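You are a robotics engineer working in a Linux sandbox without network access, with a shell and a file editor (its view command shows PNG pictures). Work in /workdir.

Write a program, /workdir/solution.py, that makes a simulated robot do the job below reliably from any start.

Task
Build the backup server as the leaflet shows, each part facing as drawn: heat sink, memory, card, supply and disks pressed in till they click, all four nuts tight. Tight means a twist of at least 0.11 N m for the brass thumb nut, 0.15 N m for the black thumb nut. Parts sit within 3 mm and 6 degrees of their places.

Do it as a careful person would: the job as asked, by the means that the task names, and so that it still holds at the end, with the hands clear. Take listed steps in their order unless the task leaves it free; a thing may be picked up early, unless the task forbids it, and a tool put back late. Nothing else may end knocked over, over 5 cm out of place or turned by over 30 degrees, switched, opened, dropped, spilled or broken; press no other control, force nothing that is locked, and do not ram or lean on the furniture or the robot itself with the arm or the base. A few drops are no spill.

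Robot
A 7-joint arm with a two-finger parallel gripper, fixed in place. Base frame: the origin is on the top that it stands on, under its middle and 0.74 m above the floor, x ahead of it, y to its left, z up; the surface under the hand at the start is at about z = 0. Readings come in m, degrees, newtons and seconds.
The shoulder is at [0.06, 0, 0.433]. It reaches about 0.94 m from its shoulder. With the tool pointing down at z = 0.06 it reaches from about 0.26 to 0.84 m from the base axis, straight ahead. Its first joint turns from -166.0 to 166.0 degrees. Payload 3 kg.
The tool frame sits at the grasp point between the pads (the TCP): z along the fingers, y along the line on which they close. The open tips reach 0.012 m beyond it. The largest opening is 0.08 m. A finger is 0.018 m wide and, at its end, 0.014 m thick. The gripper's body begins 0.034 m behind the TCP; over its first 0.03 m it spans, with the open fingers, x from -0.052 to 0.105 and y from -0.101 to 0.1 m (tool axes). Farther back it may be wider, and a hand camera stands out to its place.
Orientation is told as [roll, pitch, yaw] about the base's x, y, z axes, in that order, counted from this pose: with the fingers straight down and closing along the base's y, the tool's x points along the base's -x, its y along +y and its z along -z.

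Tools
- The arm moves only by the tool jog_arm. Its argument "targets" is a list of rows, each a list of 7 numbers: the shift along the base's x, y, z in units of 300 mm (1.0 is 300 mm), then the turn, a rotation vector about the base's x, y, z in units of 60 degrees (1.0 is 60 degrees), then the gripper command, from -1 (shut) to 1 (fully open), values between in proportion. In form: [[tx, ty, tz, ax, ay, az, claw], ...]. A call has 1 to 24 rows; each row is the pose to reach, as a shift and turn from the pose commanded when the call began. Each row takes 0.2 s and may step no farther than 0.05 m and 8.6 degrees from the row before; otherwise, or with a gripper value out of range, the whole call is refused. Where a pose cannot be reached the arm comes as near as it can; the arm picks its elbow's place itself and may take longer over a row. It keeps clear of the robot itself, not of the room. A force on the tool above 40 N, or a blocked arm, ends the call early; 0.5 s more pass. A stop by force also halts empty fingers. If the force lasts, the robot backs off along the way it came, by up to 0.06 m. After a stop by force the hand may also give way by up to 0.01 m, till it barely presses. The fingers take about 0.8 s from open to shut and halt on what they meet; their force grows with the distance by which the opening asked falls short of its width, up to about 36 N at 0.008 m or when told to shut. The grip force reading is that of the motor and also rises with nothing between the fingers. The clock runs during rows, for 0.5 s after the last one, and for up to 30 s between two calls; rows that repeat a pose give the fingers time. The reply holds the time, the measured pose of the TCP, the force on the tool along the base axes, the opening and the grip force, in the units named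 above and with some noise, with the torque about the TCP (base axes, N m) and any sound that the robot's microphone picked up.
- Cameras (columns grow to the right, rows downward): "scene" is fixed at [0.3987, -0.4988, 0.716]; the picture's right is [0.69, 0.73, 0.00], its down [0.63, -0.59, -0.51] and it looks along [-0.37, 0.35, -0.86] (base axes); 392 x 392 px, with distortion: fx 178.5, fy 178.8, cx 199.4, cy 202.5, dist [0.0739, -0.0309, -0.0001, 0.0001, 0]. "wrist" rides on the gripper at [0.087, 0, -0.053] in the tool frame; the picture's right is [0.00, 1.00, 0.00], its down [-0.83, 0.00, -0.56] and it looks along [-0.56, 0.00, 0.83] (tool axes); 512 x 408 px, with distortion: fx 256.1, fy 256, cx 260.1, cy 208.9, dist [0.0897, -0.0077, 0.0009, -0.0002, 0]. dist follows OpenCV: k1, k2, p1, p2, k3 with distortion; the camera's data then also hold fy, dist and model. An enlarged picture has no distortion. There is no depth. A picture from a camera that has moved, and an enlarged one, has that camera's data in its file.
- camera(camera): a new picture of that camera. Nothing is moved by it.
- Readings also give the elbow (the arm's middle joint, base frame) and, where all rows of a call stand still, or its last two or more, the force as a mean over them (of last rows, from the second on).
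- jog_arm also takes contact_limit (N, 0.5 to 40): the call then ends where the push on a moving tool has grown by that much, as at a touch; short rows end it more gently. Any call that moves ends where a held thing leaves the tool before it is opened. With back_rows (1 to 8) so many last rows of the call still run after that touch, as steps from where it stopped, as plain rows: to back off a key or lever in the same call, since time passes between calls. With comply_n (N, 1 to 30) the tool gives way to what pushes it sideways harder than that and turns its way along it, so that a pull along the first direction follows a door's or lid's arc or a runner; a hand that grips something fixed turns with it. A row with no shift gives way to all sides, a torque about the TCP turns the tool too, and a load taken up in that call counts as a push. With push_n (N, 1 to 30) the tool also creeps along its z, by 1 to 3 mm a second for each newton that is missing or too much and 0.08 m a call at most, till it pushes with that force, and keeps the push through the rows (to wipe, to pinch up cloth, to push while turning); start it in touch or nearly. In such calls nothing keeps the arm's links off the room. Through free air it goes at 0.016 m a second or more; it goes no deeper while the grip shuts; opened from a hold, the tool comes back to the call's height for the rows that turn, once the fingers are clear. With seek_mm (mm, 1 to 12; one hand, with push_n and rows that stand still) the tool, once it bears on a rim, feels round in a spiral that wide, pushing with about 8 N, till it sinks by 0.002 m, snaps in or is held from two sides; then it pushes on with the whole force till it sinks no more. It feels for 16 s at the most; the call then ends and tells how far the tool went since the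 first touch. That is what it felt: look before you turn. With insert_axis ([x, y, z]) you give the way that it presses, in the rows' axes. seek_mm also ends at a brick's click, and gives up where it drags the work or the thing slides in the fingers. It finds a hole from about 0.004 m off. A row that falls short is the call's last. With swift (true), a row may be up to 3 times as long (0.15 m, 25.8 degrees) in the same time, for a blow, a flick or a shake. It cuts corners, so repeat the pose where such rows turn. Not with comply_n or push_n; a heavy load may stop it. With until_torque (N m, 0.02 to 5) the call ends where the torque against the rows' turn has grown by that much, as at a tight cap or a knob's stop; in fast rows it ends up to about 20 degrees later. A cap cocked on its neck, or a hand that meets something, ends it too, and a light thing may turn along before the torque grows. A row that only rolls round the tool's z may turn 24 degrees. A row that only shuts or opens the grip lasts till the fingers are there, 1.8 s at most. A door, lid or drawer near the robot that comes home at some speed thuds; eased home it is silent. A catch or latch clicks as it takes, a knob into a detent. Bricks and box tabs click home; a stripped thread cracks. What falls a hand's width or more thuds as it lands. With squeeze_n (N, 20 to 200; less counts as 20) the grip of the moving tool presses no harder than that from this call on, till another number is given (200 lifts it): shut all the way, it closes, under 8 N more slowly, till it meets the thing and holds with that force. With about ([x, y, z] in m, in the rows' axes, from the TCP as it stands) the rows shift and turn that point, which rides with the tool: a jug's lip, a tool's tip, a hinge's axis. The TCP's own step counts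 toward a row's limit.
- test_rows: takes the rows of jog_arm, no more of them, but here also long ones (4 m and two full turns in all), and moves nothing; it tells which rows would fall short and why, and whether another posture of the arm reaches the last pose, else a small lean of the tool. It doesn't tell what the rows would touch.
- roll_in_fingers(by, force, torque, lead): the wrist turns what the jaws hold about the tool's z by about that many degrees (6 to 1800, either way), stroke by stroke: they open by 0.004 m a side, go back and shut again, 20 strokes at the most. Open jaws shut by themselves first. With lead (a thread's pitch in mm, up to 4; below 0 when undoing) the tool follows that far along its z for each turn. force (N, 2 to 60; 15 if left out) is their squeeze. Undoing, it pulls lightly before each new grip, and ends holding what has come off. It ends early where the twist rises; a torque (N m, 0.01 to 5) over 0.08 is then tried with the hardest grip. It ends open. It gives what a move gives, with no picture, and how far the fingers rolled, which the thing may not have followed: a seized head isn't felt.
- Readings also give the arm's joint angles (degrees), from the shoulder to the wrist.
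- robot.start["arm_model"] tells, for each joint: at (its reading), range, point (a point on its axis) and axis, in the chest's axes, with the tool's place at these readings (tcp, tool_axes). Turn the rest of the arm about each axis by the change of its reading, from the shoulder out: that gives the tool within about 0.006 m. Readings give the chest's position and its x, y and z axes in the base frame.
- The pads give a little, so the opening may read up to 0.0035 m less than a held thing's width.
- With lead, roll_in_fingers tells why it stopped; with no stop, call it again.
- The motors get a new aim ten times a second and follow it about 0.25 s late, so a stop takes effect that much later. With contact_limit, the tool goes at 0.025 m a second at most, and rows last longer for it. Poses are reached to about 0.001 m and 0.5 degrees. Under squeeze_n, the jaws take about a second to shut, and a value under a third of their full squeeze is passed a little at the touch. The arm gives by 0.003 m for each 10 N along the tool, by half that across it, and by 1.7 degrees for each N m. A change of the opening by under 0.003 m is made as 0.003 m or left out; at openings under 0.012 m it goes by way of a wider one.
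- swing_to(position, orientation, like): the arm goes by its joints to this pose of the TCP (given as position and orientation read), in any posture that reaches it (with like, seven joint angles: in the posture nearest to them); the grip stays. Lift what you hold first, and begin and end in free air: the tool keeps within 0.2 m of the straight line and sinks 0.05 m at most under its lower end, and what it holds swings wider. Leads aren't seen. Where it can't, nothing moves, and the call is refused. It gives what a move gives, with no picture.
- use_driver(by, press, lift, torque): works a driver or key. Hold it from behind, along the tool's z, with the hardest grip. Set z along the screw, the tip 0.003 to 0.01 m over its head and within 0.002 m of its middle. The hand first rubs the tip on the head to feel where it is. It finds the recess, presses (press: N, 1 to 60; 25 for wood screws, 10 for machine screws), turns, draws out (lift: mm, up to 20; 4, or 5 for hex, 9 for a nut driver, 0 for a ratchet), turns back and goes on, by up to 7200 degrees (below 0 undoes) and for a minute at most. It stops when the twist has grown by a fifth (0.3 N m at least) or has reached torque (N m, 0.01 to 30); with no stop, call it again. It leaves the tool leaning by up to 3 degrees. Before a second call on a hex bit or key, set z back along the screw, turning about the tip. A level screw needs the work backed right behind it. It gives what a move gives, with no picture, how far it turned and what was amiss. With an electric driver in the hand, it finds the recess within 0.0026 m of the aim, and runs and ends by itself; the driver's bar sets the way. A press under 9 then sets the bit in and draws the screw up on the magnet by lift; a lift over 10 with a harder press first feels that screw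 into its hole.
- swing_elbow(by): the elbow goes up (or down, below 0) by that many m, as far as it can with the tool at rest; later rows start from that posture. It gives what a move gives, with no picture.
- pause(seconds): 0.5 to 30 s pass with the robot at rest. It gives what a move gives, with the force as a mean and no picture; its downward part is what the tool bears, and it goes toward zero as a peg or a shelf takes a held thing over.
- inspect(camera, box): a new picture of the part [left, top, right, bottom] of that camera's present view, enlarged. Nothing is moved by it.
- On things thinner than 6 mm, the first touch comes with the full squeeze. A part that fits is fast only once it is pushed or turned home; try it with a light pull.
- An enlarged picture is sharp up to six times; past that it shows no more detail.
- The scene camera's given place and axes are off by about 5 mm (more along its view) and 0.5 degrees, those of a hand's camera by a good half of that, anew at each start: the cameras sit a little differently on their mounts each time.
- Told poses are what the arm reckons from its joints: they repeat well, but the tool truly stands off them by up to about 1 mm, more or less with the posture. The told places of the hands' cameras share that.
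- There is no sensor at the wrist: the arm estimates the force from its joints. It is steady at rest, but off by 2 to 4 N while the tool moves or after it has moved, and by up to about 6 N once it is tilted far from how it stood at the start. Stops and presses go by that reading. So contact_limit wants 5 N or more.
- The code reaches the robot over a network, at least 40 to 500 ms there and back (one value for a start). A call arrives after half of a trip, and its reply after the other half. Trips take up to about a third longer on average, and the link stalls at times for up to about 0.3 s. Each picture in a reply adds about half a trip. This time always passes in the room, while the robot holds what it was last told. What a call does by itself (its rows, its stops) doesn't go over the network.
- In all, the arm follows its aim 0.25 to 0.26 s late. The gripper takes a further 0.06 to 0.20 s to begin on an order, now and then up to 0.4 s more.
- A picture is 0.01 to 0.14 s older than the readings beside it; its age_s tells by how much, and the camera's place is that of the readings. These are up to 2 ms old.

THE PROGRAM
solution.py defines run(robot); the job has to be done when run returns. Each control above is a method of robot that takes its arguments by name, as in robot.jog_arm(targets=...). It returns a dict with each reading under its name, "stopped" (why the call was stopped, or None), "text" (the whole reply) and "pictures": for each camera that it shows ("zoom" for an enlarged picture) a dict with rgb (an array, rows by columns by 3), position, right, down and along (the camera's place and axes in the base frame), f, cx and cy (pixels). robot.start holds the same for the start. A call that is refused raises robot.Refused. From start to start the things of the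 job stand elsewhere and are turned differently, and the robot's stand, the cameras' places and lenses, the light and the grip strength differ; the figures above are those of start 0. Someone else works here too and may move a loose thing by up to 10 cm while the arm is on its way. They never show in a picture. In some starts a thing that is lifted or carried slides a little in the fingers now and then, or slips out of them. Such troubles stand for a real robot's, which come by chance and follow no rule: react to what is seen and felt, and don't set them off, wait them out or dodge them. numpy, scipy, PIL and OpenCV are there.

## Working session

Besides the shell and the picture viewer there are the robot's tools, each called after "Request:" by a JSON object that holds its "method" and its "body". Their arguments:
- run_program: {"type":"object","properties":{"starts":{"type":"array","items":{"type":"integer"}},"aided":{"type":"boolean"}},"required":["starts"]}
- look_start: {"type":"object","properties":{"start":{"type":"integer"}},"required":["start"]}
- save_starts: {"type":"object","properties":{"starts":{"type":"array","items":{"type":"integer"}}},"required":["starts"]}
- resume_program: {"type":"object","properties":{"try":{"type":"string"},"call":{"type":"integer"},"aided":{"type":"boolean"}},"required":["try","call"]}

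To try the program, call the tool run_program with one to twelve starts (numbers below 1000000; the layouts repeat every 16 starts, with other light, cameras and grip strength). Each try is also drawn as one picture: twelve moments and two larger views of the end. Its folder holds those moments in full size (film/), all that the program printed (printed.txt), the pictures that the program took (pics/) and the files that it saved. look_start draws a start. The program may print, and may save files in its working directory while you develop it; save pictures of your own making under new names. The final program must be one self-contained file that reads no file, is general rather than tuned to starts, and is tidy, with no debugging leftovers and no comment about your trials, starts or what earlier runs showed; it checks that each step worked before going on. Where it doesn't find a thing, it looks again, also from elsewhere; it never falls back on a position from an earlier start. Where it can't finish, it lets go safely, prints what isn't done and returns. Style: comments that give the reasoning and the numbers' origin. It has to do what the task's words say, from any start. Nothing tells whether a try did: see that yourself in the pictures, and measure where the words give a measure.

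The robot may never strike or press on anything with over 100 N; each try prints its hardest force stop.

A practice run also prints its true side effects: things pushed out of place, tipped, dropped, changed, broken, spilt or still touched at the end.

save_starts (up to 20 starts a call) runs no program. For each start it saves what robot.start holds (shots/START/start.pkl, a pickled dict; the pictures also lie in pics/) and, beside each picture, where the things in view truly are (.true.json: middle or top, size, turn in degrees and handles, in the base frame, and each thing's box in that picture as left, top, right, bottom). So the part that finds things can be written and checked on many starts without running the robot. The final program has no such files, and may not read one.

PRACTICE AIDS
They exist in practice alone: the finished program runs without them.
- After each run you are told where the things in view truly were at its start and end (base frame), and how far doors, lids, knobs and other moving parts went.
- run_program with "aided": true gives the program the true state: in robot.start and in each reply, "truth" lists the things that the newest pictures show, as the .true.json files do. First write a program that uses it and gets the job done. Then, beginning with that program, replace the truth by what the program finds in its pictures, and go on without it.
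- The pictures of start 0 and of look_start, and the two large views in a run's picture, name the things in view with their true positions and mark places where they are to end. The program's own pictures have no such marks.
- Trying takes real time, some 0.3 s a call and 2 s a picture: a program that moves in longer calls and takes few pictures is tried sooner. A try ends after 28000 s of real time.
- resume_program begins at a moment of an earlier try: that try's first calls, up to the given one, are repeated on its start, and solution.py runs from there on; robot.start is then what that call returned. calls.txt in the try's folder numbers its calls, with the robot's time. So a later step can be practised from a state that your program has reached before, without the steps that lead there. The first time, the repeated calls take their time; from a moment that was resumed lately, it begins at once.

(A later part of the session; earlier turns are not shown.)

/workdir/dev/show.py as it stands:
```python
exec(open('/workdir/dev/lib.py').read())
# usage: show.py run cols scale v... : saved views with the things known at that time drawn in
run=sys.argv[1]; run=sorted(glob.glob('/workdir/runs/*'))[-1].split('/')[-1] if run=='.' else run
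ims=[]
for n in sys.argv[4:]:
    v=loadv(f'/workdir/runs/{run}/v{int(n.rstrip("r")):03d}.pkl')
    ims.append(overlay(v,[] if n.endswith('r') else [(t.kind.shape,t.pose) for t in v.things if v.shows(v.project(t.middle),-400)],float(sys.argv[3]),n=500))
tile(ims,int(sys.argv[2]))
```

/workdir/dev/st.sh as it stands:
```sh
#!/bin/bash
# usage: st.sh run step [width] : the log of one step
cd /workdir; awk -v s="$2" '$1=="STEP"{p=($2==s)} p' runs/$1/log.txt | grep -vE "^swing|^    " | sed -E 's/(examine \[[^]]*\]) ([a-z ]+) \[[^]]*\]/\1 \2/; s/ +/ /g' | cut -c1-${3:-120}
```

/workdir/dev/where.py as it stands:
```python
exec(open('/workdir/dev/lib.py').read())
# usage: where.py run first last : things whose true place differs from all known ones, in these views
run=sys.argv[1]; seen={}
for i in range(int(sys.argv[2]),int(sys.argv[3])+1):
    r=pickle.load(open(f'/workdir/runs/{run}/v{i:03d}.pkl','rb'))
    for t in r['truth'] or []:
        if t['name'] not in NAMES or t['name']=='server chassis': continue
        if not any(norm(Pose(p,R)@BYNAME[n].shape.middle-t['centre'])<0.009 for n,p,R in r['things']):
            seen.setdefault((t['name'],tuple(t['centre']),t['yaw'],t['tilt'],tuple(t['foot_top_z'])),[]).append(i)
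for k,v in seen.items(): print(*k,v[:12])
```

```bash
cd /workdir; cat src/30_vision.py
```

```text
# ---------------------------------------------------------------------------------------------------------------------
# Seeing: shapes, pictures, and fitting the one to the other
# ---------------------------------------------------------------------------------------------------------------------

def block(x, y, z, colour=None, is_round=False):
    """A solid in millimetres. Each of x, y, z is a (low, high) pair, or a size about zero."""
    spans = np.array([s if isinstance(s, tuple) else (-s / 2, s / 2) for s in (x, y, z)], float) * MM
    return spans.mean(1), abs(spans[:, 1] - spans[:, 0]) / 2, is_round, colour


def about(middle, size):
    return middle - size / 2, middle + size / 2


def rod(x, y, diameter, z, colour=None):
    return block(about(x, diameter), about(y, diameter), z, colour, True)


def loop(corners):
    """The closed chain of line segments through these points."""
    corners = np.asarray(corners, float)
    return np.stack([corners, np.roll(corners, -1, 0)], 1)


def ring(centre, diameter, axis=2, sides=40, phase=0):
    """A circle or regular polygon drawn on a face, in millimetres."""
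    spoke = np.eye(3)[(axis + 1) % 3] * diameter / 2
    return loop((np.array(centre) + rot(axis, phase + np.arange(sides) * 360 / sides) @ spoke) * MM)


def frame(x, y, z):
    """A rectangle drawn on a level face, in millimetres."""
    centre, half = block(x, y, (z, z))[:2]
    return loop(centre + half * [[1, 1, 0], [-1, 1, 0], [-1, -1, 0], [1, -1, 0]])


class Shape:
    """Blocks and upright rods, with lines drawn on them."""

    CORNERS = np.array(list(itertools.product((-1, 1), repeat=3)))
    EDGES = np.array([(a, b) for a, b in itertools.combinations(CORNERS, 2) if abs(a - b).sum() == 2])

    def __init__(self, solids, lines=()):
        self.centres, self.halves, self.is_round = (np.array([s[i] for s in solids]) for i in range(3))
        self.colours = [s[3] for s in solids]
        lines = list(lines)
        for centre, half, is_round, colour in solids:
            if colour and is_round:
                lines += [ring((centre + end * half * Z) / MM, 2 * half[0] / MM) for end in (-1, 1)]
            elif colour:  # a solid without a colour only hides what is behind it
                lines.append(centre + half * self.EDGES)
        self.lines = np.concatenate(lines + [np.zeros((0, 2, 3))])
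        self.low, self.high = (self.centres - self.halves).min(0), (self.centres + self.halves).max(0)
        self.middle, self.radius = (self.low + self.high) / 2, norm(self.high - self.low) / 2
        self.corners = self.middle + (self.high - self.low) / 2 * self.CORNERS

    def extent(self, direction):
        """How far the shape reaches against and along a direction."""
        square, round_ = self.halves @ abs(direction), self.halves[:, ::2] @ [norm(direction[:2]), abs(direction[2])]
        reach = np.where(self.is_round, round_, square)
        return (self.centres @ direction - reach).min(), (self.centres @ direction + reach).max()

    def outline(self, eye):
        """All line segments, with the flanks of the rods as seen from this point."""
        seen = self.is_round & np.array([bool(c) for c in self.colours])
        centres, halves = self.centres[seen], self.halves[seen]
        away = (eye - centres) * [1, 1, 0]
        spread = np.degrees(np.arccos(np.minimum(halves[:, 0] / np.maximum(norm(away), 1e-6), 1)))
        flanks = [centres + np.einsum("nij,nj->ni", rot(2, side * spread), unit(away)) * halves[:, :1]
                  for side in (1, -1)]
        return np.concatenate([self.lines] + [np.stack([f - halves * Z, f + halves * Z], 1) for f in flanks])

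    def hides(self, eye, points, grown=-0.00015):
        """Which points lie behind a solid, seen from the eye (both in this shape's frame)."""
        halves = np.maximum(self.halves + grown, 0)
        start, way = eye - self.centres, (points - eye)[:, None] + 1e-12
        first, second = (-halves - start) / way, (halves - start) / way
        enter, leave = np.minimum(first, second), np.maximum(first, second)
        a, b = (way[..., :2] ** 2).sum(2), (way[..., :2] * start[:, :2]).sum(2)
        chord = np.sqrt(np.maximum(b * b - a * ((start[:, :2] ** 2).sum(1) - halves[:, 0] ** 2), 0))
        enter = np.maximum(enter.max(2), np.where(self.is_round, (-b - chord) / a, 0))
        leave = np.minimum(leave.min(2), np.where(self.is_round, (-b + chord) / a, 1))
        return (enter < np.minimum(leave, 1)).any(1)


def spaced(lines, spacing):
    """Evenly spaced places along line segments: the segment's index and the share of its length."""
    lengths = norm(lines[:, 1] - lines[:, 0]) + 1e-9
    ends = np.cumsum(lengths)
    places = np.arange(spacing / 2, ends[-1], spacing)
    index = np.searchsorted(ends, places)
    return index, 1 - (ends[index] - places) / lengths[index]


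def along(lines, index, share):
    way = lines[index, 1] - lines[index, 0]
    return lines[index, 0] + share[:, None] * way, unit(way)


# Hue (degrees), saturation and brightness of each material, as seen against the table's own grey in varied light.
ANY_HUE, DIRECTIONS = (-180, 180), 8
COLOURS = {"brass": ((34, 50), (0.4, 1), (0.3, 9)), "yellow": ((44, 54), (0.4, 1), (0.5, 9)),
           "orange": ((14, 27), (0.55, 1), (0.4, 9)), "copper": ((12, 30), (0.5, 1), (0.15, 9)),
           "red": ((-14, 5), (0.35, 1), (0.2, 9)), "green": ((130, 180), (0.25, 1), (0.1, 1)),
           "blue": ((219, 232), (0.5, 1), (0.35, 9)), "black": (ANY_HUE, (0, 0.3), (0, 0.5)),
           "graphite": (ANY_HUE, (0, 0.3), (0, 0.72)), "dark": (ANY_HUE, (0, 0.2), (0, 0.45)), "grey": (ANY_HUE, (0, 0.17), (0.15, 1.2)),
           "steel": (ANY_HUE, (0, 0.2), (0.2, 9)), "pale": (ANY_HUE, (0, 0.18), (0.65, 9)), "tin": (ANY_HUE, (0, 0.24), (0.4, 9)),
           "mat": ((203, 219), (0.25, 0.65), (0.3, 1.3)), "ground": (ANY_HUE, (0, 0.15), (0.5, 9))}
LAYERS = {colour: DIRECTIONS + i for i, colour in enumerate(COLOURS)}


def within(values, limits, softness):
    return np.clip(1 + np.minimum(values - limits[0], limits[1] - values) / softness, 0, 1)


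def table_grey(views):
    """The table fills most of the brighter, colourless part of the pictures."""
    pixels = np.concatenate([view.rgb[::6, ::6].reshape(-1, 3) for view in views]).astype(float)
    light = pixels.mean(1)
    tint = pixels.std(1) / (light + 5)
    bright = light >= np.median(light)
    return np.median(pixels[bright & (tint <= np.percentile(tint[bright], 70))], 0)


class View:
    """A picture without distortion. `screens` lists (shape, pose) pairs that may stand in front of things."""

    def __init__(self, picture, mount, screens=(), white=None):
        axes = Rotation.from_matrix(np.array([picture[name] for name in ("right", "down", "along")]).T).as_matrix()
        self.told = Pose(picture["position"], axes)
        self.camera = self.told @ mount
        self.f, self.centre = picture["f"], np.array([picture["cx"], picture["cy"]]) - 0.2
        self.rgb = picture["rgb"]
        self.size = np.array(self.rgb.shape[1::-1])
        self.screens, self.white, self.maps = list(screens), white, {}
        # The tensor sums squared slopes over the colours.
        du, dv = (cv2.Scharr(self.tone(), -1, *order) / 32 for order in ((1, 0), (0, 1)))
        self.tensor = np.stack([(du * du).sum(2), (du * dv).sum(2), (dv * dv).sum(2)], 2)
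        grain = np.sqrt(np.percentile(self.tensor[..., 0] + self.tensor[..., 2], 30))
        self.faint = 0.004 + 2 * grain  # an edge of this slope counts half

    def tone(self):
        """The smoothed picture, to a power that lifts the edges between the many dark faces."""
        return cv2.GaussianBlur(((self.rgb.astype(np.float32) + 8) / 263) ** 0.6, (0, 0), 0.7)

    def project(self, points):
        local = (points - self.camera.t) @ self.camera.R
        return local[..., :2] / np.maximum(local[..., 2:], 0.01) * self.f + self.centre

    def shows(self, pixels, margin=3):
        return ((pixels >= margin) & (pixels <= self.size - 1 - margin)).all(-1)

    def slope(self, tensor, normals):
        """The picture's slope across an edge with this normal, less what runs the other way."""
        u, v = normals[..., 0], normals[..., 1]
        across = tensor[..., 0] * u * u + 2 * tensor[..., 1] * u * v + tensor[..., 2] * v * v
        return np.sqrt(np.maximum(across - 4 * (tensor[..., 0] + tensor[..., 2] - across), 0))

    def strength(self, slope):
        return slope ** 2 / (slope ** 2 + self.faint ** 2)

    def clues(self, cell):
        """Maps of how much each edge direction and each plain colour shows within about a cell (pixels) of a place."""
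        if not self.maps:
            angles = np.arange(DIRECTIONS) * np.pi / DIRECTIONS
            edges = [self.strength(self.slope(self.tensor, np.array([-np.sin(a), np.cos(a)], np.float32)) / 2)
                     for a in angles]
            plain = 1 - 0.5 * self.strength(np.sqrt(self.tensor[..., 0] + self.tensor[..., 2]) / 3)
            balanced = cv2.GaussianBlur(((self.rgb + 4.0) / (self.white + 4)).astype(np.float32), (0, 0), 0.7)
            hue, saturation, brightness = cv2.split(cv2.cvtColor(balanced, cv2.COLOR_RGB2HSV))
            colours = [plain * within(wrap(hue - sum(h) / 2) + sum(h) / 2, h, 6) * within(saturation, s, 0.12)
                       * within(brightness, b, 0.15) for h, s, b in COLOURS.values()]
            colours[-1] = np.maximum(*colours[-2:])  # a mat is ground too
            self.maps[1] = (np.stack(edges + colours, 2) * 255).astype(np.uint8)
        cell = int(round(1.4 ** round(math.log(max(cell, 1), 1.4))))  # few sizes, so that the maps can be kept
        if cell not in self.maps:
            pooled = cv2.dilate(self.maps[1], np.ones((cell // 2 * 2 + 1,) * 2, np.uint8))
            self.maps[cell] = np.ascontiguousarray(pooled[::cell // 3 + 1, ::cell // 3 + 1])
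        return self.maps[cell], cell // 3 + 1

    def play_down(self, screens):
        """Weakens the edges of known things in the maps, so that a search goes by what is new."""
        maps = self.clues(1)[0]
        known, covered = np.zeros((*maps.shape[:2], DIRECTIONS), np.uint8), np.zeros(maps.shape[:2], np.uint8)
        for shape, pose in screens:
            if not len(shape.lines):  # the fingers, the robot's plate and the leaflet: whatever shows on them is known
                for corners in shape.centres[:, None] + shape.halves[:, None] * Shape.CORNERS:
                    cv2.fillConvexPoly(covered, cv2.convexHull(self.project(pose @ corners).astype(np.int32)), 1)
            else:
                points, tangents = along(*self.edge_samples(shape, pose, 3000))
                u, v = np.rint(self.project(pose @ points)).astype(int).T
                normals = self.normals(pose @ points, tangents @ pose.R.T)
                layer = np.rint(np.arctan2(-normals[:, 0], normals[:, 1]) / np.pi * DIRECTIONS).astype(int)
                for turn in (-1, 0, 1):
                    known[v, u, (layer + turn) % DIRECTIONS] = 1
        known |= covered[..., None]
        reach = int(1.5 + 0.001 * self.f / self.camera.t[2])  # the known poses are good to about 1 mm
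        maps[..., :DIRECTIONS] //= 1 + 2 * cv2.dilate(known, np.ones((2 * reach + 1,) * 2, np.uint8))
        self.maps = {1: maps}

    def segments(self):
        """The straight edges that have not been played down, each as the rays to its two ends."""
        tone, found = self.tone(), [np.zeros((0, 1, 4))]
        for plane in (1.3 * tone.mean(2), 0.5 + tone[..., 0] - tone[..., 1:].mean(2)):  # by brightness and by colour
            found.append(cv2.createLineSegmentDetector().detect(np.clip(255 * plane, 0, 255).astype(np.uint8))[0])
        ends = np.concatenate([lines for lines in found if lines is not None]).reshape(-1, 2, 2)
        way = ends[:, 1] - ends[:, 0]
        layer = np.rint(np.arctan2(way[:, 1], way[:, 0]) / np.pi * DIRECTIONS).astype(int) % DIRECTIONS
        probes = np.clip(np.rint(np.linspace(ends[:, 0], ends[:, 1], 9)).astype(int), 0, self.size - 1)
        ends = ends[(self.clues(1)[0][probes[..., 1], probes[..., 0], layer].mean(0) > 90) & (norm(way) > 14)]
        return np.pad((ends - self.centre) / self.f, ((0, 0), (0, 0), (0, 1)), constant_values=1) @ self.camera.R.T

    def in_sight(self, shape, pose, points):
        """Which points of a placed shape this picture shows."""
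        seen = self.shows(self.project(pose @ points))
        seen[seen] = ~shape.hides(pose.inv @ self.camera.t, points[seen])
        for screen, place in self.screens:
            if screen is not shape or norm(place.t - pose.t) > 0.006:
                seen[seen] = ~screen.hides(place.inv @ self.camera.t, (place.inv @ pose) @ points[seen])
        return seen

    def cover(self, shape, pose):
        """The share of a shape's edges that is neither out of the picture nor behind something else."""
        points = along(shape.lines, *spaced(shape.lines, norm(shape.lines[:, 1] - shape.lines[:, 0]).sum() / 300))[0]
        return self.in_sight(shape, pose, points).sum() / max((~shape.hides(pose.inv @ self.camera.t, points)).sum(), 1)

    def edge_samples(self, shape, pose, count):
        """About so many places on the shape's edges that are in sight, as `spaced` gives them, and the lines."""
        lines = shape.outline(pose.inv @ self.camera.t)
        pixel = norm(pose @ shape.middle - self.camera.t) / self.f
        index, share = spaced(lines, max(3 * pixel, norm(lines[:, 1] - lines[:, 0]).sum() / (8 * count)))
        points, tangents = along(lines, index, share)
        # An edge that points at the camera is too short in the picture to tell anything.
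        seen = abs((unit(points - pose.inv @ self.camera.t) * tangents).sum(1)) < 0.96
        seen[seen] = self.in_sight(shape, pose, points[seen])
        chosen = np.flatnonzero(seen)
        chosen = chosen[np.linspace(0, len(chosen) - 1, min(count, len(chosen))).astype(int)]
        return lines, index[chosen], share[chosen]

    def normals(self, points, tangents):
        way = unit(self.project(points + tangents * 1e-4) - self.project(points))
        return np.stack([-way[..., 1], way[..., 0]], -1)

    def nearest_edges(self, pixels, normals, reach):
        """For each half pixel within reach along each normal: the offset and strength of the nearest edge."""
        offsets = np.arange(-2 * reach, 2 * reach + 1) / 2
        probes = (pixels[:, None] + normals[:, None] * offsets[:, None]).astype(np.float32)
        slope = self.slope(cv2.remap(self.tensor, probes, None, cv2.INTER_CUBIC), normals[:, None])
        before, after = np.roll(slope, 1, 1), np.roll(slope, -1, 1)
        peak = (slope > before) & (slope >= after) & (slope > 0.4 * self.faint)
        peak[:, [0, -1]] = False
        exact = offsets + 0.25 * (after - before) / np.maximum(2 * slope - before - after, 1e-9)
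        column = np.arange(len(offsets))
        left = np.maximum.accumulate(np.where(peak, column, -999), 1)
< truncated lines 255-288 >
...axis, axis - 2, axis - 1]] * [[1], [1], [-corner[axis]]]
        fitting = (0.3 * 2 * half[axis] < norm(way)) & (norm(way) < 2 * half[axis] + 0.006)
        turns.append((frames[fitting] @ own).reshape(-1, 3, 3))
        middles.append(np.repeat(edges[fitting, 0], frames.shape[1], 0) - turns[-1] @ (corner * half))
    return np.concatenate(middles), np.concatenate(turns)


def nudged(pose, pivot, change):
    """A pose shifted (m) and turned (degrees) along and about the axes of a pivot, which is given in its frame."""
    return pose @ pivot @ Pose(change[:3], turn_by(change[3:])) @ pivot.inv


def fit(shape, guess, views, spread, pivot=None, count=400):
    """The pose near a guess at which a shape's edges lie on the pictures' edges, and the share of them that do.

    `spread` tells how far the guess may be off (one sigma): mm along and degrees about the pivot's axes.
    """
    spread = np.array(spread, float) * [MM, MM, MM, 1, 1, 1]
    pivot = pivot or Pose(shape.middle)
    random = np.random.default_rng(0)
    change, share = np.zeros(6), 0.0  # in units of the spread
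    for scatter, tries, widths in ((1, 600, (4, 3, 2, 1.5, 1)), (0.2, 60, (2, 1.5, 1, 0.8)), (0, 1, (1, 0.8, 0.8))):
        pose = nudged(guess, pivot, change * spread)
        steps = [nudged(guess, pivot, (change + 0.01 * e) * spread) for e in np.eye(6)]
        samples = []
        for view in views:
            points, tangents = along(*view.edge_samples(shape, pose, count // len(views)))
            if len(points):
                pixels, normals = view.project(pose @ points), view.normals(pose @ points, tangents @ pose.R.T)
                rates = np.stack([((view.project(p @ points) - pixels) * normals).sum(1) / 0.01 for p in steps], 1)
                samples.append((view, pixels, normals, rates))
        if sum(len(s[1]) for s in samples) < 12:
            return guess, 0.0
        rates = np.concatenate([s[3] for s in samples])
        reach = int(np.clip(3 * scatter * np.percentile(norm(rates), 80), 0, 70)) + 4
        offset, strength = map(np.concatenate, zip(*(v.nearest_edges(p, n, reach) for v, p, n, _ in samples)))
        row = np.arange(len(rates))
        products = (rates[:, :, None] * rates[:, None]).reshape(-1, 36)
        # The few short edges across a long part tell as much about its place as the many along it.
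        balance = np.concatenate([(n @ np.linalg.inv(n.T @ n / len(n) + 0.1 * np.eye(2)) * n).sum(1) for _, _, n, _ in samples])

        def match(moves, width):
            expected = moves @ rates.T
            column = np.clip(np.rint(2 * (expected + reach)).astype(int), 0, 4 * reach)
            found = offset[row, column]
            return found, strength[row, column] * np.exp(-0.5 * ((found - expected) / width) ** 2)

        # Thin walls give many parallel edges to lock on wrongly, so many starts compete and the worse half drops out.
        moves = random.normal(0, 1, (tries, 6)) * scatter * np.linspace(0, 1.5, tries)[:, None] ** 0.5
        trust = 150 / max(len(rates), 60)  # neighbouring samples err together: all count as some 40 at half a pixel
        for width in widths:
            for _ in range(2):
                found, weight = match(moves, width)
                weight = weight * trust / width ** 2
                moves = np.linalg.solve((weight @ products).reshape(-1, 6, 6) + np.eye(6),
                                        ((weight * found) @ rates - change)[..., None])[..., 0]
            shares = match(moves, min(width, 1.5))[1] @ balance / balance.sum()
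            order = np.argsort(0.004 * norm(change + moves) ** 2 - shares)[:len(moves) // 2 + 1]
            moves, share = moves[order], shares[order[0]]
        change = change + moves[0]
    return nudged(guess, pivot, change * spread).squared(), share


def calibrate(shape, guess, views):
    """How the camera truly sits on its mount, and the pose of a shape that stands flat, from views with many yaws."""
    sightings = []
    for view in views:
        own, share = fit(shape, guess, [view], (4, 4, 3, 0.4, 0.4, 0.7), count=600)
        points, tangents = along(*view.edge_samples(shape, own, 150))
        if share > 0.4 and len(points) > 100:
            sightings.append((view, points, view.project(own @ points), view.normals(own @ points, tangents @ own.R.T)))
    if len(sightings) < 3:
        raise Trouble("saw the chassis too seldom to set up the camera")
    # The mount is off by some 3 mm and 0.3 degrees; the shape's height and slant are those of the table.
    spread = np.array([3 * MM] * 3 + [0.4] * 3 + [10 * MM, 10 * MM, 0.02 * MM, 0.01, 0.01, 3])

    def unpack(x):
        x = x * spread
        return Pose(x[:3], turn_by(x[3:6])), nudged(Pose(guess.t * [1, 1, 0], rot(2, guess.yaw)), Pose(), x[6:])

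    def misses(x):
        mount, pose = unpack(x)
        result = [x]
        for view, points, pixels, normals in sightings:
            view.camera = view.told @ mount
            result.append(((view.project(pose @ points) - pixels) * normals).sum(1))
        return np.concatenate(result)

    return unpack(least_squares(misses, np.zeros(12), loss="soft_l1").x)


class Sketch:
    """A shape in one way of resting, boiled down to sample points for a quick search over a wide area.

    There are three groups of samples: edges, faces in the shape's most telling colour, and its other faces together
    with the bare ground around it. A place is a row of x, y, the height of the underside, yaw, and tips about x and y.
    """

    SECTORS, SLANTS = 12, np.array([0, 20, 38, 55, 72])  # the directions for which it is known what is in sight

    def __init__(self, shape, key_colour, turn):
        self.shape, self.key_layer = shape, LAYERS[key_colour]
        self.rest = Pose(-turn @ shape.middle, turn)
        half = abs(self.rest @ shape.corners).max(0)
        self.middle, self.radius = half * Z, norm(half[:2])
        random = np.random.default_rng(0)
        eyes = [self.rest.inv @ (rot(2, 360 * i / self.SECTORS) @ rot(1, slant) @ Z * 0.4)
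                for slant in self.SLANTS for i in range(self.SECTORS)]

        def group(points, extras):
            """The points most often in sight, in random order, with their tangents or layers and their sight table."""
            sight = np.array([~shape.hides(eye, points) for eye in eyes])
            often = sight.mean(0)
            chosen = np.argsort(-np.log(random.random(len(points))) / (often ** 2 + 1e-9))[:120]
            chosen = chosen[often[chosen] > 0.05]
            return self.rest @ points[chosen], extras[chosen], sight[:, chosen]

        def on_faces(colour):
            solids = random.choice([i for i, c in enumerate(shape.colours) if c == colour], 250)
            halves = shape.halves[solids]
            areas = np.cumsum(halves.prod(1)[:, None] / halves * (1 + 8 * abs(turn[2])), 1)  # tops are lit best
            axis = (random.random((250, 1)) * areas[:, 2:] > areas).sum(1)
            spot = random.uniform(-0.65, 0.65, (250, 3))
            spot[np.arange(250), axis] = random.choice(SIDES, 250)
            flank = shape.is_round[solids] & (axis < 2)
            spot[flank, :2] = unit(spot[flank, :2])
            return shape.centres[solids] + spot * halves

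        lines = shape.outline(eyes[0])
        points, tangents = along(lines, *spaced(lines, norm(lines[:, 1] - lines[:, 0]).sum() / 500))
        others = sorted(set(shape.colours) - {None, key_colour})
        border = frame(2 * half[0] / MM + 16, 2 * half[1] / MM + 16, -half[2] / MM)
        ground = self.rest.inv @ along(border, random.integers(0, 4, 250), random.random(250))[0]
        layers = np.repeat([LAYERS[colour] for colour in others + ["ground"]], 250)
        self.groups = [group(points, tangents @ turn.T), group(on_faces(key_colour), np.full(250, self.key_layer)),
                       group(np.concatenate([on_faces(colour) for colour in others] + [ground]), layers)]

    @staticmethod
    def turns(places):
        return rot(0, places[..., 4]) @ rot(1, places[..., 5]) @ rot(2, places[..., 3])

    def pose(self, place):
        return Pose(place[:3] + self.middle, self.turns(place)) @ self.rest

    def promising(self, spots, views):
        """Those of the spots (x, y and level) near which some picture shows both an edge and the key colour."""
        wanted = np.zeros(len(spots), bool)
        for view in views:
            pixels = view.project(spots + 1.5 * self.middle)
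            inside = np.flatnonzero(view.shows(pixels, 0))
            maps, stride = view.clues(2 * self.radius * view.f / view.camera.t[2])
            near = maps[tuple((pixels[inside, ::-1] // stride).astype(int).T)]
            wanted[inside] |= (near[:, self.key_layer] > 110) & (near[:, :DIRECTIONS].max(1) > 128)
        return spots[wanted]

    def rate(self, places, views, tolerance, count, fallen):
        """How well the pictures agree at each place, from 0 to 1. A fallen part may lie on anything."""
        totals, counts = np.zeros((2, 3, len(places)))
        middles, turns = places[:, :3] + self.middle, self.turns(places).astype(np.float32)
        for view in views:
            margin = -0.6 * self.shape.radius * view.f / norm(view.camera.t - middles)[:, None]
            inside = np.flatnonzero(view.shows(view.project(middles), margin))
            if not len(inside):
                continue
            maps, stride = view.clues(tolerance * view.f / np.median(norm(view.camera.t - middles[inside])))
            for rows in np.array_split(inside, len(inside) * count // 40000 + 1):
                towards = unit(np.einsum("nji,nj->ni", turns[rows], view.camera.t - middles[rows]))
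                sector = np.rint(np.arctan2(towards[:, 1], towards[:, 0]) / 2 / np.pi * self.SECTORS).astype(int)
                slant = np.searchsorted((self.SLANTS[1:] + self.SLANTS[:-1]) / 2, np.degrees(np.arccos(towards[:, 2])))
                direction = slant * self.SECTORS + sector % self.SECTORS
                # In the camera's frame, with the coordinate as the first index.
                axes = np.tensordot(view.camera.R.astype(np.float32), turns[rows], (0, 1))
                origins = (view.camera.inv @ middles[rows]).T[..., None].astype(np.float32)
                for i, (points, extras, sight) in enumerate(self.groups):
                    used = slice(count if i == 0 else count // 2)
                    x, y, z = axes @ points[used].T.astype(np.float32) + origins
                    x, y, layer = x / np.maximum(z, 0.01), y / np.maximum(z, 0.01), extras[used]
                    if i == 0:
                        dx, dy, dz = axes @ extras[used].T.astype(np.float32)
                        angle = np.arctan2(dy - y * dz, dx - x * dz)
                        layer = (angle * (DIRECTIONS / np.pi) + (DIRECTIONS + 0.5)).astype(np.int32) % DIRECTIONS
                    u, v = ((w * (view.f / stride) + float(c / stride + 1.5)).astype(np.int32) - 1
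                            for w, c in zip((x, y), view.centre))
                    seen = sight[direction, used] & (u >= 0) & (u < maps.shape[1]) & (v >= 0) & (v < maps.shape[0])
                    values = maps.take((v * maps.shape[1] + u) * maps.shape[2] + layer, mode="clip")
                    totals[i, rows] += (values * seen).sum(1) / 255
                    counts[i, rows] += seen.sum(1)
        edges, key, around = totals / (counts + 0.05 * count)  # what is hardly in any picture must not score by luck
        return edges ** 0.6 * (key * (0.5 + 0.5 * around)) ** 0.3 if fallen else np.cbrt(edges * key * around)

    def best(self, places, views, tolerance, count, fallen, keep=None):
        return places[np.argsort(-self.rate(places, views, tolerance, count, fallen))[:keep]]

    def from_grid(self, views, spots, heights, period, fallen=False):
        """Promising places on a coarse grid, and its steps. `spots` gives the (x, y) to try for a grid step.
        A fallen part may also be tipped, and between the heights."""
        random = np.random.default_rng(0)
        step = np.clip(self.radius / 8, 0.005, 0.012)
        yaws = np.linspace(0, period, max(round(np.radians(period) * self.radius / step), 1), endpoint=False)
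        ground, places = spots(step), []
        for level in np.unique(np.round(np.array(heights) / 0.02) * 0.02 + 0.004):
            near = self.promising(np.c_[ground, np.full(len(ground), level)], views)
            layer = np.c_[np.repeat(near, len(yaws), 0), np.tile(yaws, len(near)), np.zeros((len(near) * len(yaws), 2))]
            for tip in (0, 20) if fallen else (0,):
                layer[:, 4:] = random.normal(0, tip, (len(layer), 2))
                places.append(self.best(layer, views, 1.6 * step, 12, fallen, len(layer) // 8 + 3000))
        places = self.best(np.concatenate(places), views, 1.6 * step, 40, fallen, 3000 if fallen else 1500)
        if not fallen:
            places = np.concatenate([places[abs(places[:, 2] - z) < 0.0125] * [1, 1, 0, 1, 1, 1] + np.pad(z * Z, (0, 3))
                                     for z in heights])
        return places, np.array([step, step, 0.02 * fallen, period / len(yaws), 22 * fallen, 22 * fallen])

    def from_poses(self, views, middles, turns):
        """The most promising of these poses of the shape's middle as places, and about how far they may be off."""
        angles = Rotation.from_matrix(turns @ self.rest.R.T).as_euler("XYZ", degrees=True) if len(turns) else middles
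        places = self.best(np.c_[middles - self.middle, angles[:, [2, 0, 1]]], views, 0.005, 14, True, 5000)
        return self.best(places, views, 0.004, 50, True, 400), np.array([0.005, 0.005, 0.005, 7, 7, 7])

    def refine(self, views, places, steps, period, most, fallen=False):
        """The best distinct places that come of varying these at random by ever smaller steps."""
        random = np.random.default_rng(0)
        while steps[0] > 0.0016 and len(places):
            steps = steps * 0.7
            children = places + random.normal(0, 0.4, (11, *places.shape)) * steps
            places = self.best(np.r_[places, children.reshape(-1, 6)], views, 1.5 * steps[0],
                               50 if steps[0] > 0.0025 else 120, fallen)
            # Only a few of each neighbourhood go on, so that one good find does not crowd out the others.
            cells = np.floor(places[:, :4] / [0.012, 0.012, 1, 30]).astype(int) @ [1, 1000, 0, 1000000]
            order = np.argsort(cells, kind="stable")
            rank = np.arange(len(order)) - np.searchsorted(cells[order], cells[order])
            places = places[np.sort(order[rank < (24 if fallen else 8)])[:500]]
        found = []
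        while len(places) and len(found) < most:
            found.append(places[0])
            turned = abs(wrap(places[:, 3] - places[0, 3], period or 1)) > 25
            places = places[(norm(places[:, :2] - places[0, :2]) > max(0.006, self.radius / 3)) | turned]
        return np.reshape(found, (-1, 6))
```

```bash
cd /workdir; awk '$1>=500 && $1<=530' runs/039_start27/trace.txt | cut -c1-250; grep -a -A6 "TROUBLE 507" runs/039_start27/log.txt | cut -c1-100;  awk '$1>=2857 && $1<=2990 && $2!="test_rows"' runs/039_start27/trace.txt | head -12| cut -c1-200
```

```text
500 jog_arm 6 {'contact_limit': 7} t 1002.4 [209.  304.1  37.1] [0.0, -0.1, -89.2] F [1.6, -0.4, -0.6] T [-0.11, 0.01, -0.04] w 0.0549 0.1 q [  -1   52   42  145 -104   33 -136] | roll: [270.0, -80.0]
501 jog_arm 2 {} t 1004.1 [208.8 304.1  37.1] [0.1, -0.1, -89.2] F [1.4, -0.2, -0.5] T [-0.11, -0.02, -0.03] w 0.0458 35.8 q [  -1   52   42  145 -104   33 -136] | mean force: [1.4, -0.32, -0.4] / roll: [270.0, -80.0]
502 jog_arm 6 {} t 1006.1 [209.3 304.   62.5] [0.0, -0.1, -89.3] F [0.4, -1.0, -4.0] T [-0.01, -0.06, 0.03] w 0.0458 35.7 q [  -4   48   45  148 -100   33 -139] | roll: [270.0, -70.0]
503 test_rows every row is in reach
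504 jog_arm 5 {} t 1008.5 [208.5 303.7 111.8] [0.0, -0.1, -89.2] F [-1.0, 0.5, -3.5] T [-0.25, -0.16, -0.05] w 0.0458 35.6 q [ -10   38   53  154  -88   30 -146] | mean force: [-1.01, 0.46, -3.16] / roll: [260.0, -60.0]
505 test_rows every row is in reach
506 jog_arm 5 {} t 1011.3 [243.5 269.2 111.8] [0.0, -0.1, -89.7] F [0.4, -0.7, -0.6] T [-0.18, -0.12, -0.01] w 0.0597 0.1 q [ -16   35   51  156  -89   27 -152] | mean force: [0.57, -0.8, -0.58] / roll: [270.0, -50.0]
507 jog_arm 2 {} t 1013.2 [243.5 269.4 111.8] [0.0, -0.1, -89.7] F [0.4, -0.6, -0.6] T [-0.19, -0.11, -0.01] w 0.0 26.6 q [ -16   35   51  156  -89   27 -152] | mean force: [0.41, -0.73, -0.52] / roll: [270.0, -50.0]
508 jog_arm 2 {} t 1014.4 [243.5 269.3 111.8] [0.0, -0.1, -89.7] F [0.5, -0.7, -0.5] T [-0.18, -0.11, -0.01] w 0.0 26.1 q [ -16   35   51  156  -89   27 -152] | mean force: [0.4, -0.7, -0.56] / roll: [270.0, -50.0]
509 jog_arm 2 {} t 1015.7 [243.5 269.3 111.8] [0.0, -0.1, -89.7] F [0.5, -0.6, -0.6] T [-0.19, -0.12, -0.01] w 0.0 26.9 q [ -16   35   51  156  -89   27 -152] | mean force: [0.41, -0.71, -0.56] / roll: [270.0, -50.0]
510 test_rows every row is in reach
511 jog_arm 6 {} t 1018.9 [243.  269.2 182.1] [0.0, -0.1, -89.7] F [0.1, 0.4, -1.2] T [-0.13, -0.02, -0.02] w 0.0 26.6 q [ -46   45   82  161  -80   46 -162] | mean force: [0.07, 0.48, -0.92] / roll: [10.0, -40.0]
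512 test_rows would fall short: row 1, 2, 3, 4, 5, 6, 7, 8, 9, 10 (row 1: the arm would meet the robot's body; short by 0.057 m and 0.0 degrees; another posture of the arm reaches the last pose)
513 test_rows would fall short: row 1, 2, 3, 4, 5, 6, 7, 8, 9, 10 (row 1: the arm would meet the robot's body; short by 0.057 m and 0.0 degrees; another posture of the arm reaches the last pose)
514 test_rows would fall short: row 1, 2, 3, 4, 5, 6, 7, 8, 9, 10 (row 1: the arm would meet the robot's body; short by 0.087 m and 0.0 degrees; another posture of the arm reaches the last pose)
515 test_rows would fall short: row 1, 2, 3, 4, 5, 6, 7, 8, 9, 10 (row 1: the arm would meet the robot's body; short by 0.087 m and 0.0 degrees; another posture of the arm reaches the last pose)
516 test_rows would fall short: row 1, 2, 3, 4, 5, 6, 7, 8, 9, 10 (row 1: the arm would meet the robot's body; short by 0.057 m and 0.0 degrees; another posture of the arm reaches the last pose)
517 test_rows would fall short: row 1, 2, 3, 4, 5, 6, 7, 8, 9, 10 (row 1: the arm would meet the robot's body; short by 0.057 m and 0.0 degrees; another posture of the arm reaches the last pose)
518 test_rows would fall short: row 1, 2, 3, 4, 5, 6, 7, 8, 9, 10 (row 1: the arm would meet the robot's body; short by 0.057 m and 0.0 degrees; another posture of the arm reaches the last pose)
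519 test_rows would fall short: row 1, 2, 3, 4, 5, 6, 7, 8, 9, 10 (row 1: the arm would meet the robot's body; short by 0.057 m and 0.0 degrees; another posture of the arm reaches the last pose)
520 test_rows would fall short: row 1, 2, 3, 4, 5, 6, 7, 8, 9, 10 (row 1: the arm would meet the robot's body; short by 0.087 m and 0.0 degrees; another posture of the arm reaches the last pose)
521 test_rows would fall short: row 1, 2, 3, 4, 5, 6, 7, 8, 9, 10 (row 1: the arm would meet the robot's body; short by 0.087 m and 0.0 degrees; another posture of the arm reaches the last pose)
522 test_rows would fall short: row 1, 2, 3, 4, 5, 6, 7, 8, 9, 10 (row 1: the arm would meet the robot's body; short by 0.057 m and 0.0 degrees; another posture of the arm reaches the last pose)
523 test_rows would fall short: row 1, 2, 3, 4, 5, 6, 7, 8, 9, 10 (row 1: the arm would meet the robot's body; short by 0.057 m and 0.0 degrees; another posture of the arm reaches the last pose)
524 test_rows would fall short: row 1, 2, 3, 4, 5, 6, 7, 8, 9, 10 (row 1: the arm would meet the robot's body; short by 0.057 m and 0.0 degrees; another posture of the arm reaches the last pose)
525 test_rows would fall short: row 1, 2, 3, 4, 5, 6, 7, 8, 9, 10 (row 1: the arm would meet the robot's body; short by 0.057 m and 0.0 degrees; another posture of the arm reaches the last pose)
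526 test_rows would fall short: row 1, 2, 3, 4, 5, 6, 7, 8, 9, 10 (row 1: the arm would meet the robot's body; short by 0.087 m and 0.0 degrees; another posture of the arm reaches the last pose)
527 test_rows would fall short: row 1, 2, 3, 4, 5, 6, 7, 8, 9, 10 (row 1: the arm would meet the robot's body; short by 0.087 m and 0.0 degrees; another posture of the arm reaches the last pose)
528 test_rows would fall short: row 1, 2, 3, 5, 6, 7, 8, 9, 10 (row 1: the arm would meet the robot's body; short by 0.057 m and 0.0 degrees; another posture of the arm reaches the last pose)
529 test_rows would fall short: row 1, 2, 3, 4, 7, 8, 9, 10 (row 1: the arm would meet the robot's body; short by 0.057 m and 0.0 degrees; another posture of the arm reaches the last pose)
530 test_rows would fall short: row 1, 2, 3, 4, 5, 6, 7, 8, 9, 10 (row 1: the arm would meet the robot's body; short by 0.057 m and 0.0 degrees; another posture of the arm reaches the last pose)
TROUBLE 507 forced drop
swing [ -46.   45.   82.  161.  -80.   46. -162.] 6
swing [ -46.   45.   82.  161.  -80.   46. -162.] 6
swing [ -46.   45.   82.  161.  -80.   46. -162.] 6
swing [ -46.   45.   82.  161.  -80.   46. -162.] 6
swing [ -46.   45.   82.  161.  -80.   46. -162.] 6
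swing [ -46.   45.   82.  161.  -80.   46. -162.] 6
2858 jog_arm 2 {} t 1900.1 [243.  269.2 182. ] [0.0, -0.1, -89.7] F [-0.1, 0.7, -1.2] T [-0.14, -0.04, -0.08] w 0.0768 0.0 q [ -46   45   82  161  -80   46 -162] | mean force: [-0.12, 0.61, -1.26] / r
2860 jog_arm 21 {} t 1905.8 [359.5 206.1  93.8] [0.3, 0.0, -179.3] F [-0.2, -0.1, -0.4] T [-0.05, -0.04, 0.05] w 0.0768 0.0 q [-39  48  54 148 -91  37 -85] | roll: [200.0, -120.0]
2862 jog_arm 3 {} t 1907.6 [359.6 206.   84.1] [0.2, 0.0, -179.3] F [0.4, -0.5, -0.3] T [-0.13, -0.04, -0.04] w 0.0768 0.0 q [-38  49  52 147 -93  37 -84] | roll: [200.0, -120.0]
2863 v102
2864 jog_arm 5 {} t 1911.6 [359.6 205.8  54. ] [0.0, 0.6, -179.3] F [-0.6, 0.8, -0.2] T [-0.25, -0.07, -0.03] w 0.0768 0.0 q [ -34   53   47  144 -100   37  -80] | roll: [200.0, -130.0]
2865 jog_arm 6 {'contact_limit': 7} t 1913.7 [359.6 206.   35.3] [0.0, 0.6, -179.3] F [0.6, 0.3, 0.2] T [-0.15, 0.0, -0.06] w 0.0768 0.0 q [ -32   56   45  142 -103   37  -78] | roll: [210.0, -130.0]
2866 jog_arm 2 {} t 1915.8 [359.6 205.9  35.4] [0.0, 0.6, -179.3] F [0.6, 0.3, 0.4] T [-0.14, 0.0, -0.06] w 0.0673 35.9 q [ -32   56   45  142 -103   37  -78] | mean force: [0.67, 0.37, 0.3] / roll: [
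2867 jog_arm 6 {} t 1917.9 [359.2 205.2  60.8] [0.0, 0.6, -179.3] F [-0.4, 1.0, -0.1] T [-0.2, -0.09, -0.09] w 0.0673 36.3 q [-35  52  48 145 -99  37 -80] | roll: [200.0, -130.0]
2869 jog_arm 5 {} t 1920.3 [359.  205.2 110.7] [0.0, 0.6, -179.3] F [-0.3, -1.8, 0.2] T [-0.03, -0.09, -0.04] w 0.0673 36.3 q [-41  44  57 150 -89  36 -86] | mean force: [-0.41, -1.62, 0.27] / roll: [
2871 jog_arm 11 {} t 1924.0 [335.8  43.8 114.7] [0.2, 0.2, 178.5] F [0.7, -0.1, -0.9] T [-0.14, -0.05, -0.01] w 0.0673 36.1 q [ -66   31   50  162  -96   24 -101] | mean force: [0.49, -0.32, -0.83] / 
2873 jog_arm 2 {} t 1925.6 [335.8  43.9 114.7] [0.2, 0.2, 178.5] F [0.7, -0.1, -0.9] T [-0.15, -0.05, -0.01] w 0.0673 35.7 q [ -66   31   50  162  -96   24 -101] | mean force: [0.66, -0.02, -0.92] / r
2874 jog_arm 12 {'contact_limit': 7} t 1928.8 [335.8  43.8  64.6] [0.2, 0.2, 178.5] F [0.7, -0.8, 0.0] T [-0.05, -0.01, 0.02] w 0.0673 35.8 q [ -61   44   42  156 -110   30  -93] | roll: [240.0, -190.
```

```bash
cd /workdir; export OPENBLAS_NUM_THREADS=1; python3 dev/where.py 039_start27 147 175 | cut -c1-150; dev/st.sh 039_start25 16 140 | grep -v -E "check|edges" | head -20; python3 dev/where.py 039_start25 256 300 | cut -c1-150;  python3 dev/show.py 039_start27 4 0.75 147 148r 149r 150r 151r 152r 155r 156r
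```

```text
heat sink (0.208, 0.304, 0.024) -91.0 0 (0.008, 0.04) [147, 148, 149, 150, 151, 152, 153, 154, 155, 156, 157, 158]
hard disk (0.404, -0.101, 0.094) 88.0 119 (0.034, 0.153) [147, 148, 149, 150, 151, 152, 153, 154, 155, 156, 157, 158]
STEP 16 blue disk True 20
choose blue disk 5.44 cost 0.00 width 29.40 lean 0 yaw -178 18
 examine ['v254'] blue disk [315.17 333.94 7.56] -89 0.10
pick blue disk off plan [ 0.29 -1.13 -0.38] [ 0.32 -0.12 0.1 ]
 gripped 30.10 [0.23 0.06 0.33]
DROP 3470 [411.8 97.2 273.6]
TROUBLE 3471 forced drop
TROUBLE 3658 the arm stopped on its way: the arm was blocked (forearm on the robot's body); the commanded pose is now the measured one
FAILED 16 the blue disk is not to be found
hard disk (0.447, 0.168, 0.055) -98.0 30 (0.0, 0.11) [256, 257, 258, 259, 260, 261, 262, 263, 264, 265, 266, 267]
```

View /tmp/m.png

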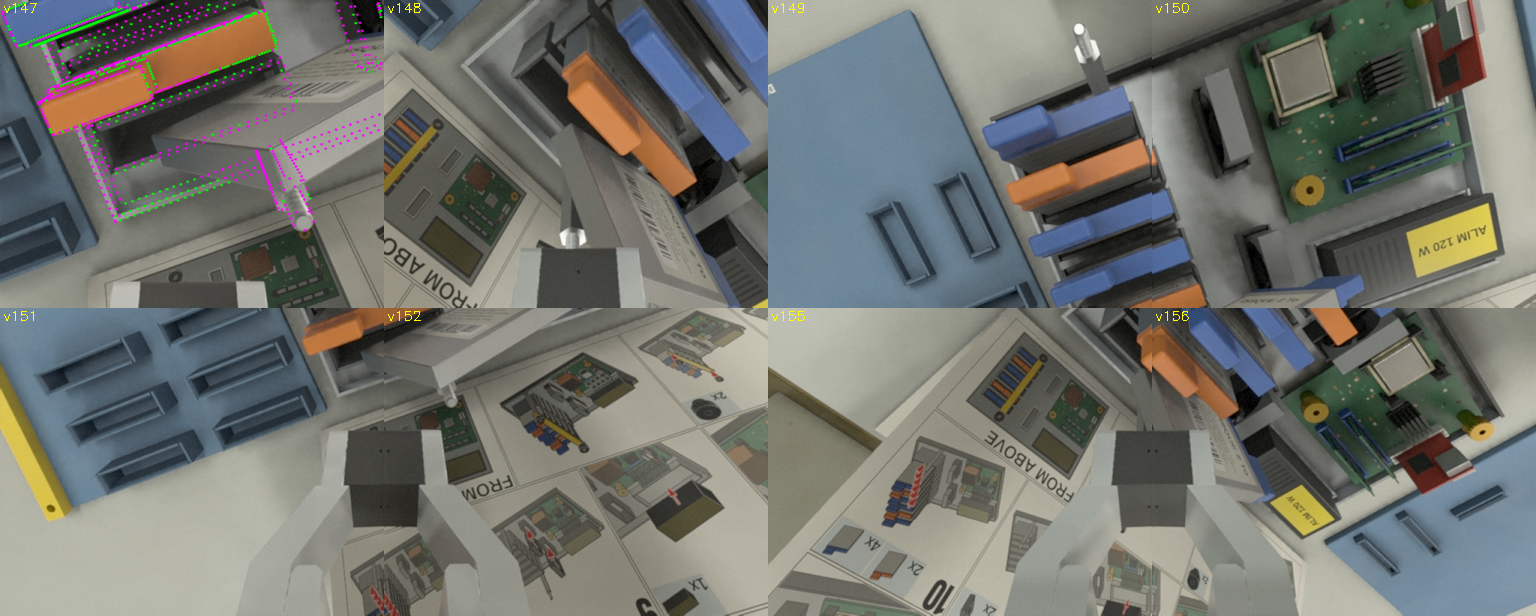

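```bash
cd /workdir; export OPENBLAS_NUM_THREADS=1; dev/st.sh 039_start23 12 130 | grep -v -E "check|edges" | head -48; echo; dev/st.sh 039_start19 16 130 | head -14;  dev/st.sh 039_start19 15 130 | head -14; grep -a review runs/039_start19/log.txt | tail -9; grep -a -B3 -A12 "TROUBLE 984" runs/039_start19/log.txt | grep -v "^    "| cut -c1-130
```

```text
STEP 12 orange disk True 27
choose orange disk 4.83 cost 1.07 width 69.70 lean -4 yaw 179 93
 examine ['v291'] orange disk [ 295.65 -225.2 7.6 ] -90 0.10
pick orange disk off plan [ 0.6 -0.11 -0.43] [-0.03 0.06 0.68]
 gripped 69.90 [ 0.57 0.01 -0.18]
 load v292 0.83 [ 0.14 -0.79 0.56] [-0.75 -0.07 0.28]
 depth -0.22 0.47
 base v293 0.65 0.65 [ 0.3 -0.64 -0.38] [-0.1 0.15 0.12]
 lowered [ 0.27 -0.85 57.35] [-0.1 -0.2 12.9]
 felt [-0.73 -7.26 44.78] [0.98 0.89 5.15] 09, -0.0129] chest position: [0.0001, -0.0001, 0.433] chest axes: [[1.0, 0.0, 0.0], [0.
 load v294 0.47 [-6.18 -0.2 1.7 ] [ 0.14 3.79 -0.34]
 slid 0.74 [-5.76 -1.06 8.25] [-0.84 3.79 -0.17]
 slid 0.75 [-5.79 -0.77 8.12] [-0.54 3.79 -0.2 ]
 slid 0.75 [-5.77 -0.99 8.23] [-0.78 3.8 -0.19]
 depth -0.15 0.45
 base v295 0.63 0.63 [-0.05 -0.05 -0.16] [ 0.13 0.01 -0.05]
TROUBLE 1649 the orange disk has slid in the fingers
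 load v296 0.77 [ 0.44 -0.43 0.21] [-0.38 -0.09 0.09]
 depth -0.06 0.47
 lowered [0.08 1.01 0.06] [1.4 1.2 1.6]
choose orange disk 4.73 cost 0.00 width 29.40 lean 0 yaw 179 110
 examine ['v297'] orange disk [ 296.19 -224.56 7.66] -90 0.00
pick orange disk off plan [ 1.22 -0.26 -0.38] [-0.16 0.12 -0.06]
 gripped 30.00 [ 0.3 -0.85 -0.06]
 load v298 0.82 [ 0.26 -0.74 0.36] [-0.7 0.49 -0.01]
 depth -0.35 0.47
 base v299 0.66 0.66 [0.38 0.09 0.49] [-0.04 -0.04 0.02]
 lowered [ 0.83 -0.48 1.07] [ 0.8 0.7 -2.4]
 pushed 12 [ 0.6 0.21 -0.63] [ 0.93 2.78 10.05] heard: snap
 seated v300 0.79 [ 0.46 -0.7 -0.06] [-0.25 0.56 -0.22]

STEP 16 blue disk False 6
choose blue disk 6.00 cost 0.00 width 29.40 lean 0 yaw 0 3
 examine ['v153'] blue disk [ 437.83 -276.03 8.54] -90 0.00
pick blue disk off plan [ 1.7 -0.14 0.48] [-0.01 -0.04 0.04]
 gripped 30.00 [-0.91 -0.07 0.56]
 load v154 0.83 [ 0.8 -0.36 0.73] [ 0.09 -0.09 -0.23]
 depth -0.34 0.44
 base v155 0.80 0.80 [ 0.01 -0.13 0.06] [0.02 0.13 0.06]
 lowered [ 0.66 -0.24 1.27] [ 0.4 1.1 -0.4]
 pushed 12 [ 0.69 -0.54 1. ] [0.69 1.9 9.21] 
 pushed 20 [ 0.76 -0.14 -0.03] [-0.31 4.45 16.61] heard: snap
 seated v156 0.71 [0.35 0.29 0.42] [-0.07 -0.26 -0.15]
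== checkpoint 16 1113 cpu 208.51 t 1701.90 MB 428
STEP 15 orange disk False 33
choose orange disk 6.00 cost 0.00 width 29.40 lean 0 yaw 0 3
 examine ['v149'] orange disk [ 391.46 -381.11 8.29] -90 0.00
pick orange disk off plan [ 1.52 -1.21 0.36] [0.01 0.02 0.28]
 gripped 30.00 [ 0.47 -0.11 0.41]
 load v150 0.81 [0.52 0.04 1.33] [ 0.09 -0.05 -0.16]
 depth -0.12 0.44
 base v151 0.76 0.76 [0.09 0.02 0.05] [-0.01 -0. 0.06]
 lowered [-0.05 0.07 1.52] [ 0.4 1.8 -0.6]
 pushed 12 [-0.06 -0.13 1.32] [0.43 2.11 9.11] 
 pushed 20 [ 0.54 -0.03 0.22] [ 0.55 4.28 16.98] heard: snap
 seated v152 0.70 [-0.24 1.13 0.48] [ 0.22 -0.58 -0.14]
== checkpoint 15 1077 cpu 204.73 t 1653.50 MB 428
  review blue disk v202 0.66 [-0.84  2.05 -0.2 ]
  review orange disk v203 0.63 [-0.47  4.74 -0.66]
  review blue disk v204 0.76 [-1.47  0.75 -0.34]
  review blue disk v205 0.69 [-0.82 -0.31 -0.49]
  review orange disk v206 0.71 [-1.33  1.47  0.41]
  review blue disk v207 0.68 [-0.45  2.3  -0.09]
  review clamp bar v208 0.98 [0.   1.14 0.86]
  review black thumb nut v209 0.83 [-0.26  0.87  0.5 ]
  review black thumb nut v210 0.81 [-0.37  0.42  0.22]
swing [ -69.   18.   46.  150.  144.  -22. -170.] 6
  base v139 0.65 0.65 [3.21 0.25 0.54] [ 0.09 -0.03  0.4 ]
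  seated v140 0.78 [-0.02  2.83  0.17] [-0.02  0.15  0.45]
TROUBLE 984 the blue disk does not sit right
choose blue disk 5.36 cost 0.20 width 69.70 lean 0 yaw 0 19
  examine ['v141'] blue disk [0.74, 0.76, 0.42, 0.69, 0.63, 0.42, 0.69, 0.66, 0.35, 0.32, 0.24, 0.32, 0.32, 0.3, 0.3, 0.34] [ 292.
pick blue disk off plan [3.94 0.2  0.61] [-0.15 -0.2   0.31]
  gripped 69.90 [ 0.04 -0.    0.17]
  load v142 0.79 [0.34 0.97 0.48] [ 0.52 -0.13 -0.12]
  depth 0.09 0.44
  base v143 0.69 0.69 [ 0.61 -0.17  0.08] [-0.12 -0.14  0.01]
  lowered [ 0.47 -0.37  1.81] [ 1.  -0.3 -2.6]
  pushed 12 [0.43 0.03 0.21] [-0.13  1.67  8.92] heard: snap
  seated v144 0.74 [1.16 0.2  0.25] [-0.61 -0.2  -0.47]
```

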